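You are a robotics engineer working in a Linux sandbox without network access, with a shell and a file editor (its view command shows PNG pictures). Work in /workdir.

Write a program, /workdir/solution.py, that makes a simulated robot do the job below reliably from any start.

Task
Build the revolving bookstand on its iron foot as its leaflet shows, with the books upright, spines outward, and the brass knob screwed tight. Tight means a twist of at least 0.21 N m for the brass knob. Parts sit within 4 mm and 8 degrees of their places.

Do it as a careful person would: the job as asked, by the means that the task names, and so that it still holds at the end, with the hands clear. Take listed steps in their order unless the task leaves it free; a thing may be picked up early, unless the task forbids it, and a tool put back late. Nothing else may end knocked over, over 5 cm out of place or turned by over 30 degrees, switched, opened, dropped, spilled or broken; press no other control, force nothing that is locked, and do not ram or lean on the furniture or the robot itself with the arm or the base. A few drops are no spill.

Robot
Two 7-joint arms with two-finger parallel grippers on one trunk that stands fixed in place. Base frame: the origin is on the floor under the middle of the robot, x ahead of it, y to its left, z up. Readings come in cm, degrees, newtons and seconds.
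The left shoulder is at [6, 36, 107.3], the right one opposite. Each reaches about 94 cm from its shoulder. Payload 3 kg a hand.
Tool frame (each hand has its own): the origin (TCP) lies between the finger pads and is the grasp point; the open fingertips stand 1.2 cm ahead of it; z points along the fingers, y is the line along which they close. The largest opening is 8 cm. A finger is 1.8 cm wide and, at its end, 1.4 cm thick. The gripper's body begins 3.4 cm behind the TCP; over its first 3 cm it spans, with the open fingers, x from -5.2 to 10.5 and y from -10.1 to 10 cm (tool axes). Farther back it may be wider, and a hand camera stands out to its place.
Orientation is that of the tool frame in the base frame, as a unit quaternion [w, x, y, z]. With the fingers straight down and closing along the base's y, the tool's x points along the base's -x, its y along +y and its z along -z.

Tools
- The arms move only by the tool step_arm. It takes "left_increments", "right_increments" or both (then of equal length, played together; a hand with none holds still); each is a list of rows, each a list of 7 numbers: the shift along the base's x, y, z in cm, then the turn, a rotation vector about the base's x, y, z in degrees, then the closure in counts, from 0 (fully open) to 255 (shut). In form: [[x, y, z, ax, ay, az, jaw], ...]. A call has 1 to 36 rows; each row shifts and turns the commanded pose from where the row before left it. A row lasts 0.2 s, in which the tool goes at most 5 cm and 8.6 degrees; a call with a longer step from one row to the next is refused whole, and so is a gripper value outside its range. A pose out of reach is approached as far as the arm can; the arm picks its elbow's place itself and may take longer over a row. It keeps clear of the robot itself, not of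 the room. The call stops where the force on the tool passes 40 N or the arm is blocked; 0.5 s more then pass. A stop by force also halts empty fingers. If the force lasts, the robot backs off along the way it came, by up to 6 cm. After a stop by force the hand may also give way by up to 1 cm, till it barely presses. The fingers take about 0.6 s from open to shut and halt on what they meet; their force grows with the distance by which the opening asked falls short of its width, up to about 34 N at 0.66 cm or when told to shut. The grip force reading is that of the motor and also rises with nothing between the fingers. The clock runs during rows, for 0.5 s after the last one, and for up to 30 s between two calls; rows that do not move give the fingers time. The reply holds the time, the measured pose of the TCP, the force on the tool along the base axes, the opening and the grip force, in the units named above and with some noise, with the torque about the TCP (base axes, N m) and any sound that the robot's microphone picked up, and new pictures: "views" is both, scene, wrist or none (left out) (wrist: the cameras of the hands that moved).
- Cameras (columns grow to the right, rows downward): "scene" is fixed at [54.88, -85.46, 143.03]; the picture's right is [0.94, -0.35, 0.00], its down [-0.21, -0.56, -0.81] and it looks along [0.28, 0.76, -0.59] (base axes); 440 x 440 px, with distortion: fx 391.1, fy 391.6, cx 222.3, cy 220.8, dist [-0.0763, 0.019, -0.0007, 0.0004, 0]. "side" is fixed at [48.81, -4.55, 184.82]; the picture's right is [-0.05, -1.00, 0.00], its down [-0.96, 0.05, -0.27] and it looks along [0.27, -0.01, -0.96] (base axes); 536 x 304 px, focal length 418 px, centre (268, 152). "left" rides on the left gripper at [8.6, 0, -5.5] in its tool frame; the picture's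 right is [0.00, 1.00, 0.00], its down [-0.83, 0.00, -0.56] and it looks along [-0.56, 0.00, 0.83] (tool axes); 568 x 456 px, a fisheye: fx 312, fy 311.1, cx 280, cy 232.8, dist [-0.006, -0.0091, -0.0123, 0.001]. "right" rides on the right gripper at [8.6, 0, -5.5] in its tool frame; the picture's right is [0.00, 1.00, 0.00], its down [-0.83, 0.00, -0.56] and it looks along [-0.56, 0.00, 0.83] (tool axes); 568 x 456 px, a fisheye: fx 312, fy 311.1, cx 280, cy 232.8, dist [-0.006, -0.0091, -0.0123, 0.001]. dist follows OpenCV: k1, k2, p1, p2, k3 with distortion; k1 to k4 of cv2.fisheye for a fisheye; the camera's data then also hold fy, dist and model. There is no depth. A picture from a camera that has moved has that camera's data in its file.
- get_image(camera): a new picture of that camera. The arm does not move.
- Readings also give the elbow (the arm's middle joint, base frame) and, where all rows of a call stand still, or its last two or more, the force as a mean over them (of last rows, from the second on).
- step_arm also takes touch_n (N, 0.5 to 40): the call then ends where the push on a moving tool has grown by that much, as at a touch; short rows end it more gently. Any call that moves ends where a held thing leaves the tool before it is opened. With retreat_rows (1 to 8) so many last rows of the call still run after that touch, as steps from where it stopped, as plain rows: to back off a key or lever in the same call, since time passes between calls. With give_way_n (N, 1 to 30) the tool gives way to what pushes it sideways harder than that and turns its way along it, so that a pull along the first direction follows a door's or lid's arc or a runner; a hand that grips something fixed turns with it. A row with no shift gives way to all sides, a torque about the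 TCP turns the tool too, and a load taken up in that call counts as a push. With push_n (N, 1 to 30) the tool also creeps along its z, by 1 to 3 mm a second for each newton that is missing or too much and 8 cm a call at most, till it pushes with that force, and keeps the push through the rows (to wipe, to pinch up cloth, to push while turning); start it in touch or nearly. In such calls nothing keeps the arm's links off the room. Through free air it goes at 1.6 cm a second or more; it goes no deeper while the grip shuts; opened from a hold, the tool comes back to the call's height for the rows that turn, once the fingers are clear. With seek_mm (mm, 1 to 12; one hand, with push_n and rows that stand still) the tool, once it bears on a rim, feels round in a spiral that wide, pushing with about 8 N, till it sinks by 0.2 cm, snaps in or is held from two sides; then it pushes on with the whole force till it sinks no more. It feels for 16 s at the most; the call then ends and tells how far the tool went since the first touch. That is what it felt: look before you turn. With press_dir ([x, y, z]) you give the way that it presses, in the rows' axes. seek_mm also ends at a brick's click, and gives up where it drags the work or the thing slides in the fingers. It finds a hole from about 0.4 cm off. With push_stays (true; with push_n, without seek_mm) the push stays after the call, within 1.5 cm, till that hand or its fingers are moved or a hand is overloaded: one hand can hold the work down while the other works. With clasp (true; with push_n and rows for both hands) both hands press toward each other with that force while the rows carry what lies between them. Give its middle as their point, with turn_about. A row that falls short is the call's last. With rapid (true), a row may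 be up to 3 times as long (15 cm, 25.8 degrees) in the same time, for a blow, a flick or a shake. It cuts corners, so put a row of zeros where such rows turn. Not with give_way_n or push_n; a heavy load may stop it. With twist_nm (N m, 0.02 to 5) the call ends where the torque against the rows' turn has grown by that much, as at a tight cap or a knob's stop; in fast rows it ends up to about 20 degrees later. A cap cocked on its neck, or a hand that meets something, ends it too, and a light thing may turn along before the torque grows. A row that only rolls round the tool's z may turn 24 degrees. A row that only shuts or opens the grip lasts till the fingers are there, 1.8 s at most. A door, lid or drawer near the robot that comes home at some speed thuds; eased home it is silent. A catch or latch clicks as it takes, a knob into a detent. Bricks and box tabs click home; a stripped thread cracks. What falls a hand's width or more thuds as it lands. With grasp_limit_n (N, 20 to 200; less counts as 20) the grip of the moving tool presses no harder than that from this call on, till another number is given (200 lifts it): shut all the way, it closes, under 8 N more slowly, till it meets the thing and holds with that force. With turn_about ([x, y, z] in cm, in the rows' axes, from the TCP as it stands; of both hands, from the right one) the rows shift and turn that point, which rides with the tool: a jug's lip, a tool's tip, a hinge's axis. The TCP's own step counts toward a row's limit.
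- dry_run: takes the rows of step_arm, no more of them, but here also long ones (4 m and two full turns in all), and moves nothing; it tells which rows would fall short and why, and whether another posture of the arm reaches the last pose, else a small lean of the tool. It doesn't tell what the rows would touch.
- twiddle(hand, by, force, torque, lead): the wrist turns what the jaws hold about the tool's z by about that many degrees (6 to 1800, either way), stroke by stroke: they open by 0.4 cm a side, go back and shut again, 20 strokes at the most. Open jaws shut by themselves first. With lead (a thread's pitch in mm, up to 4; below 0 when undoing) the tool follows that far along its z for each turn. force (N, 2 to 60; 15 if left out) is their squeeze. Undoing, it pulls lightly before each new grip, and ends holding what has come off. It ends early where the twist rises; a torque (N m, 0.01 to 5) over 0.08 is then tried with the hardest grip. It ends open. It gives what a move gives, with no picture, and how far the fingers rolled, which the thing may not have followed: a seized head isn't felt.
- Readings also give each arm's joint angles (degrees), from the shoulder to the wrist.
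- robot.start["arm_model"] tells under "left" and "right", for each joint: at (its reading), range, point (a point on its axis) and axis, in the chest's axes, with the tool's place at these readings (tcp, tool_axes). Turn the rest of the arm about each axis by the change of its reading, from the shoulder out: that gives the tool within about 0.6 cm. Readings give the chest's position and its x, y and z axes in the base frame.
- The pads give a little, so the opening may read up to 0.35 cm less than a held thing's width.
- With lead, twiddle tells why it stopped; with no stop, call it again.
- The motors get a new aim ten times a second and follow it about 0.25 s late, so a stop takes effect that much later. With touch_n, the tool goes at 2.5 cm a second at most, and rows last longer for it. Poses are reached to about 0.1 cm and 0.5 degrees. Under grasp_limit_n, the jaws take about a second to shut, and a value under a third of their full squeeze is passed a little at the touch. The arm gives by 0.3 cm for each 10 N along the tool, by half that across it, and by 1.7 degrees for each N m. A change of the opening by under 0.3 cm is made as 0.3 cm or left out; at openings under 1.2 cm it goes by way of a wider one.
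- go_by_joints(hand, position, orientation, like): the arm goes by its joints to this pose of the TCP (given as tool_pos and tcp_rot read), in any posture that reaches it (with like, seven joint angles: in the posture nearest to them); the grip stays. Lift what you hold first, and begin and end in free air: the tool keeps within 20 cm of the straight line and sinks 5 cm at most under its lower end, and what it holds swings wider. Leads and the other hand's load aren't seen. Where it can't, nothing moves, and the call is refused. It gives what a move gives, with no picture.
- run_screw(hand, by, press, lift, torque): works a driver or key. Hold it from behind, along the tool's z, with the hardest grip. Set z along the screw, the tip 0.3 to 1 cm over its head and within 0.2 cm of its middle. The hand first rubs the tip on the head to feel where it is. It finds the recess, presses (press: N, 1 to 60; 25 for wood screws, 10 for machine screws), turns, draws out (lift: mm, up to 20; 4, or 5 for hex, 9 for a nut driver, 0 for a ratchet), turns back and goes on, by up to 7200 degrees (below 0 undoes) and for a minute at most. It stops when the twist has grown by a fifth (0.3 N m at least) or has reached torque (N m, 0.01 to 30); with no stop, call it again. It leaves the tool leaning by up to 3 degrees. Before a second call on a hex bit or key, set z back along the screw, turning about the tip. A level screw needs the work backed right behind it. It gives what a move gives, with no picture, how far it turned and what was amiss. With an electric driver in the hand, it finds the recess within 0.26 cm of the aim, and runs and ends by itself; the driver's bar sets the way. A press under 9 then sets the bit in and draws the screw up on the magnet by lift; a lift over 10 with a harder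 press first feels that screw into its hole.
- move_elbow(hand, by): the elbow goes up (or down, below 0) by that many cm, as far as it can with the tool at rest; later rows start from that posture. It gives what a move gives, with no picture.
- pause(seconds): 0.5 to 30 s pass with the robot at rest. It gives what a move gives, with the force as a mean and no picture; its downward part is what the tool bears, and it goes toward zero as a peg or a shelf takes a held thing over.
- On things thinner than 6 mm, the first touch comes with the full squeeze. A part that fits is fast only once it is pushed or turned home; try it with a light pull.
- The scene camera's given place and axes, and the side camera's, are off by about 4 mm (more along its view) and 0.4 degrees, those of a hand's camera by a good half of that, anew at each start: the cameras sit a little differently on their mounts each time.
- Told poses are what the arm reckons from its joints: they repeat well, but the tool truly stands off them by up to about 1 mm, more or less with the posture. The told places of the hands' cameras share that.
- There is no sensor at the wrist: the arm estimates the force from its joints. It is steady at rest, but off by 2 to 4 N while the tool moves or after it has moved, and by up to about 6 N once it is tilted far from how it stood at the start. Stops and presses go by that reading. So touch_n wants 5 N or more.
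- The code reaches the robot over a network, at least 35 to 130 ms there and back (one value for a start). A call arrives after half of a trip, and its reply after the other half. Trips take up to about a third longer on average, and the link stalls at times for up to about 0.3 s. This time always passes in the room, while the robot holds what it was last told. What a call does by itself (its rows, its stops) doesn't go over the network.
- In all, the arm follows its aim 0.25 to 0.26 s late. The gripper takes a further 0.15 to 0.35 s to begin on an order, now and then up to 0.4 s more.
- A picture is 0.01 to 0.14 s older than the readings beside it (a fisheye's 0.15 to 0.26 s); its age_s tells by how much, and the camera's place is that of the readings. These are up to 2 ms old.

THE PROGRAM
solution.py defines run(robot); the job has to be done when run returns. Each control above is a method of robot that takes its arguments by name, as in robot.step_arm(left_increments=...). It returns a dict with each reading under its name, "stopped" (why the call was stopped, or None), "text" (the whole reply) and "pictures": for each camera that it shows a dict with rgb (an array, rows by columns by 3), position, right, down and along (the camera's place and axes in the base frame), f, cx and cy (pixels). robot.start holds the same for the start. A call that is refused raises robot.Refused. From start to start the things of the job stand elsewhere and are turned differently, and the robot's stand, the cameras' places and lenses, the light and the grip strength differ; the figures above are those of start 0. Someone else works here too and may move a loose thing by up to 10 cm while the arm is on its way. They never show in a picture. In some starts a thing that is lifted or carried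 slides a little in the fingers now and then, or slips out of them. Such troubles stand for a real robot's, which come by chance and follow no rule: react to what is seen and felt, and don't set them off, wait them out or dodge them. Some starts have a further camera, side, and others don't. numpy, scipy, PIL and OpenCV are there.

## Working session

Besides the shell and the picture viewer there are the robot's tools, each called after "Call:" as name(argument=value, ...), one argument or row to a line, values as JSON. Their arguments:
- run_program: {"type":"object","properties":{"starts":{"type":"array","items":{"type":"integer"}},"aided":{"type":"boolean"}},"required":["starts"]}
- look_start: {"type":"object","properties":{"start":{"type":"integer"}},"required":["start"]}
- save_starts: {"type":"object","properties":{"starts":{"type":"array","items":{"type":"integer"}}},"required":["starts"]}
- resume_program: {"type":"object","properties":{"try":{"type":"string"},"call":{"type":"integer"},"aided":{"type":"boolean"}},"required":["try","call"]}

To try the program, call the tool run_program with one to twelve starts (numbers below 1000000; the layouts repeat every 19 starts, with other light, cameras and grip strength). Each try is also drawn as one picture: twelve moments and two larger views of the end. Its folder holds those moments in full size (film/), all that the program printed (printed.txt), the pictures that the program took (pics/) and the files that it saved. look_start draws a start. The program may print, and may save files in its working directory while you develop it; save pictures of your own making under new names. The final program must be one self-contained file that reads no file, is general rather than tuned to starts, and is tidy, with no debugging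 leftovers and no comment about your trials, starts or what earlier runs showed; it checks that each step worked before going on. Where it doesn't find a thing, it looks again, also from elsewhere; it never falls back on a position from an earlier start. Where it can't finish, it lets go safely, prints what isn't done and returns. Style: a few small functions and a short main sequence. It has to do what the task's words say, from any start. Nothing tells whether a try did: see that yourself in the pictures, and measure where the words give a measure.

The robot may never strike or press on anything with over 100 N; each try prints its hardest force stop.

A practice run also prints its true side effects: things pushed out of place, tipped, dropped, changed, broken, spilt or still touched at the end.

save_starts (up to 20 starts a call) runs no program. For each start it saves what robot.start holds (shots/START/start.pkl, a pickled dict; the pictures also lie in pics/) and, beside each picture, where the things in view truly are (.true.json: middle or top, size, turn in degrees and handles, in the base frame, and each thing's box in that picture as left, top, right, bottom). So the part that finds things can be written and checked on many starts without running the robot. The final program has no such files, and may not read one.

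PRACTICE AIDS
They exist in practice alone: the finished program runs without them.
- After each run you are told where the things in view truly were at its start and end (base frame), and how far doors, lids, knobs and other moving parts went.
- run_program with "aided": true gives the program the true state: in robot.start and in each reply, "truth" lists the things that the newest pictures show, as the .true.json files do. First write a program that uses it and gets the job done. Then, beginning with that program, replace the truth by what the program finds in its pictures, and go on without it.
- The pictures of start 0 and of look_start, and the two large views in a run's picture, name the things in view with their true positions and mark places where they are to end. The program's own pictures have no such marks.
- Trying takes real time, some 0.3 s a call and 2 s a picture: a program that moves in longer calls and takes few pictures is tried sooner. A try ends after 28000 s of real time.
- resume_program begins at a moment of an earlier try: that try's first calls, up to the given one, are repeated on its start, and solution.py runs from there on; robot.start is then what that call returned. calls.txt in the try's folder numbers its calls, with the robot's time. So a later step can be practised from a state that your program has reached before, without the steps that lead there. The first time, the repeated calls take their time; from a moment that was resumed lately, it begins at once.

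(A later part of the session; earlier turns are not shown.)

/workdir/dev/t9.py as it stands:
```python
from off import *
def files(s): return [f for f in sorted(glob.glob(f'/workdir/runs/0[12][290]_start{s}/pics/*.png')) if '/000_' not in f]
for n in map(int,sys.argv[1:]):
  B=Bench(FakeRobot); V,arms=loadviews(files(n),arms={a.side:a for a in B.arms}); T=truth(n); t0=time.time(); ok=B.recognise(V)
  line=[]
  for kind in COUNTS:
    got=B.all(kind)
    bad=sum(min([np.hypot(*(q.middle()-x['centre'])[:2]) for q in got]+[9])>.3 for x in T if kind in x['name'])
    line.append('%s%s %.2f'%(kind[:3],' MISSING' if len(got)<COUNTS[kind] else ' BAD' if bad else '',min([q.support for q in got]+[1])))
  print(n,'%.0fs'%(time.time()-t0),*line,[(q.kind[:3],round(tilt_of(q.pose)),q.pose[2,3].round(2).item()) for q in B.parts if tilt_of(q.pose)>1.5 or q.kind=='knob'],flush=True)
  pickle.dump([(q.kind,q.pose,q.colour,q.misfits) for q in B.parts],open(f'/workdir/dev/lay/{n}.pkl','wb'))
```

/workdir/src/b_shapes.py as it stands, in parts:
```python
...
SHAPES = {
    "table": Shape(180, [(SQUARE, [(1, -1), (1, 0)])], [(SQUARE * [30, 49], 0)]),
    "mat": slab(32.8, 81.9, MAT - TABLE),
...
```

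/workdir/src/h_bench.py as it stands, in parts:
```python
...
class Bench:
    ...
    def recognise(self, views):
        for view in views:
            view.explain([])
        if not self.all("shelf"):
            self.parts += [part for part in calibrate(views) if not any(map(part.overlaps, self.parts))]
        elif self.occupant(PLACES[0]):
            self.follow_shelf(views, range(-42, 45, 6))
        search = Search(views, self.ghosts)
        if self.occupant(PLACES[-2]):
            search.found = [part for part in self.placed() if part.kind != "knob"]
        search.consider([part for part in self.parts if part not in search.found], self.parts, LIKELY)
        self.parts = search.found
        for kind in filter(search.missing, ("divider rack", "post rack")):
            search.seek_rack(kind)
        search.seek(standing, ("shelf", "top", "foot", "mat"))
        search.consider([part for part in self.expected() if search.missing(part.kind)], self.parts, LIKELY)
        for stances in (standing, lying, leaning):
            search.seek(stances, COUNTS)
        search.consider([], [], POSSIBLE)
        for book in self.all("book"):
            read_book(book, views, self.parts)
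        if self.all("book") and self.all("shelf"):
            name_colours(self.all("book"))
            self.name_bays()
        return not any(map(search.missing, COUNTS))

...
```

```bash
cd /workdir && sed -i 's/SQUARE \* \[30, 49\]/SQUARE * [21, 48.5]/' src/b_shapes.py && sed -i 's/search.seek(standing, ("shelf", "top", "foot", "mat"))/search.seek(standing, ("shelf", "top", "foot", "mat", "table"), LIKELY)/' src/h_bench.py && cd dev && export OMP_NUM_THREADS=1 && (python3 t9.py 57 59 62 64 38 39 40 41 42 43 44 45 46 >/tmp/o1 2>&1 & python3 t9.py 68 70 73 74 47 48 49 50 51 52 53 54 55 56 > /tmp/o2 2>&1; wait); cat /tmp/o1 /tmp/o2
```

```text
57 25s she 0.74 top 0.70 foo 0.69 mat 0.81 tab 0.73 div 0.77 pos 0.65 boo 0.56 div 0.68 pos 0.47 kno 0.44 [('kno', 17, 74.47)]
59 18s she 0.73 top 0.69 foo 0.68 mat 0.83 tab 0.73 div 0.76 pos 0.73 boo 0.54 div 0.67 pos 0.49 kno 0.61 [('kno', 0, 74.9)]
62 19s she 0.74 top 0.72 foo 0.72 mat 0.86 tab 0.78 div 0.78 pos 0.73 boo 0.58 div 0.63 pos 0.52 kno 0.61 [('kno', 0, 74.03)]
64 19s she 0.73 top 0.70 foo 0.73 mat 0.81 tab 0.77 div 0.79 pos 0.61 boo 0.61 div 0.67 pos 0.61 kno 0.63 [('kno', 0, 74.87)]
38 25s she 0.70 top 0.72 foo 0.65 mat 0.79 tab 0.73 div 0.74 pos 0.67 boo 0.58 div 0.66 pos 0.45 kno 0.41 [('kno', 16, 74.3)]
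39 20s she 0.74 top 0.75 foo 0.71 mat 0.81 tab 0.70 div 0.76 pos 0.74 boo 0.59 div 0.69 pos 0.48 kno 0.65 [('pos', 2, 75.41), ('kno', 0, 74.86)]
40 20s she 0.80 top 0.76 foo 0.72 mat 0.79 tab 0.77 div 0.84 pos 0.76 boo 0.54 div 0.70 pos 0.49 kno 0.61 [('kno', 0, 74.84)]
41 20s she 0.70 top 0.73 foo 0.70 mat 0.80 tab 0.76 div 0.74 pos 0.64 boo 0.56 div 0.64 pos 0.53 kno 0.58 [('kno', 0, 74.9)]
42 20s she 0.68 top 0.78 foo 0.67 mat 0.74 tab 0.76 div 0.75 pos 0.70 boo 0.57 div 0.67 pos 0.47 kno 0.59 [('kno', 0, 74.89)]
43 18s she 0.70 top 0.75 foo 0.70 mat 0.83 tab 0.78 div 0.73 pos 0.76 boo 0.52 div 0.65 pos 0.47 kno 0.61 [('kno', 0, 74.01)]
44 19s she 0.78 top 0.78 foo 0.73 mat 0.83 tab 0.80 div 0.74 pos 0.75 boo 0.60 div 0.64 pos 0.58 kno 0.68 [('kno', 0, 74.81)]
45 19s she 0.71 top 0.66 foo 0.70 mat 0.73 tab 0.77 div 0.76 pos 0.61 boo 0.60 div 0.67 pos 0.50 kno 0.59 [('kno', 0, 74.92)]
46 19s she 0.67 top 0.73 foo 0.69 mat 0.83 tab 0.78 div 0.68 pos 0.70 boo 0.55 div 0.59 pos 0.49 kno 0.62 [('kno', 0, 74.89)]
68 19s she 0.72 top 0.63 foo 0.68 mat 0.74 tab 0.74 div 0.80 pos 0.55 boo 0.53 div 0.72 pos 0.52 kno 0.64 [('kno', 0, 74.91)]
70 19s she 0.69 top 0.74 foo 0.69 mat 0.84 tab 0.74 div 0.62 pos 0.70 boo 0.52 div 0.60 pos 0.44 kno 0.55 [('kno', 0, 74.02)]
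73 18s she 0.73 top 0.73 foo 0.71 mat 0.82 tab 0.78 div 0.79 pos 0.64 boo 0.57 div 0.67 pos 0.47 kno 0.53 [('kno', 0, 74.02)]
74 21s she 0.65 top 0.62 foo 0.65 mat 0.64 tab 0.68 div 0.75 pos 0.64 boo 0.56 div 0.64 pos 0.60 kno 0.56 [('kno', 0, 74.9)]
47 20s she 0.76 top 0.73 foo 0.73 mat 0.85 tab 0.81 div 0.79 pos 0.72 boo 0.63 div 0.74 pos 0.52 kno 0.67 [('kno', 0, 74.9)]
48 19s she 0.68 top 0.74 foo 0.69 mat 0.80 tab 0.77 div 0.72 pos 0.75 boo 0.57 div 0.61 pos 0.50 kno 0.64 [('kno', 0, 74.87)]
49 19s she 0.76 top 0.75 foo 0.72 mat 0.84 tab 0.78 div 0.75 pos 0.72 boo 0.60 div 0.63 pos 0.56 kno 0.68 [('kno', 0, 74.88)]
50 18s she 0.71 top 0.71 foo 0.72 mat 0.84 tab 0.78 div 0.71 pos 0.75 boo 0.61 div 0.61 pos 0.50 kno 0.62 [('kno', 0, 74.85)]
51 18s she 0.68 top 0.76 foo 0.71 mat 0.82 tab 0.73 div 0.66 pos 0.69 boo 0.54 div 0.61 pos 0.48 kno 0.59 [('kno', 1, 73.81)]
52 19s she 0.73 top 0.75 foo 0.69 mat 0.77 tab 0.79 div 0.75 pos 0.71 boo 0.56 div 0.67 pos 0.56 kno 0.61 [('kno', 0, 74.9)]
53 24s she 0.70 top 0.70 foo 0.71 mat 0.79 tab 0.79 div 0.75 pos 0.72 boo 0.48 div 0.65 pos 0.45 kno 0.38 [('kno', 9, 74.2)]
54 19s she 0.74 top 0.74 foo 0.73 mat 0.84 tab 0.78 div 0.74 pos 0.67 boo 0.60 div 0.61 pos 0.57 kno 0.53 [('kno', 1, 73.71)]
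55 19s she 0.73 top 0.74 foo 0.73 mat 0.77 tab 0.80 div 0.78 pos 0.67 boo 0.58 div 0.69 pos 0.55 kno 0.65 [('kno', 0, 74.93)]
56 26s she 0.74 top 0.75 foo 0.71 mat 0.79 tab 0.75 div 0.79 pos 0.66 boo 0.54 div 0.70 pos 0.48 kno 0.35 [('kno', 5, 73.9)]
```

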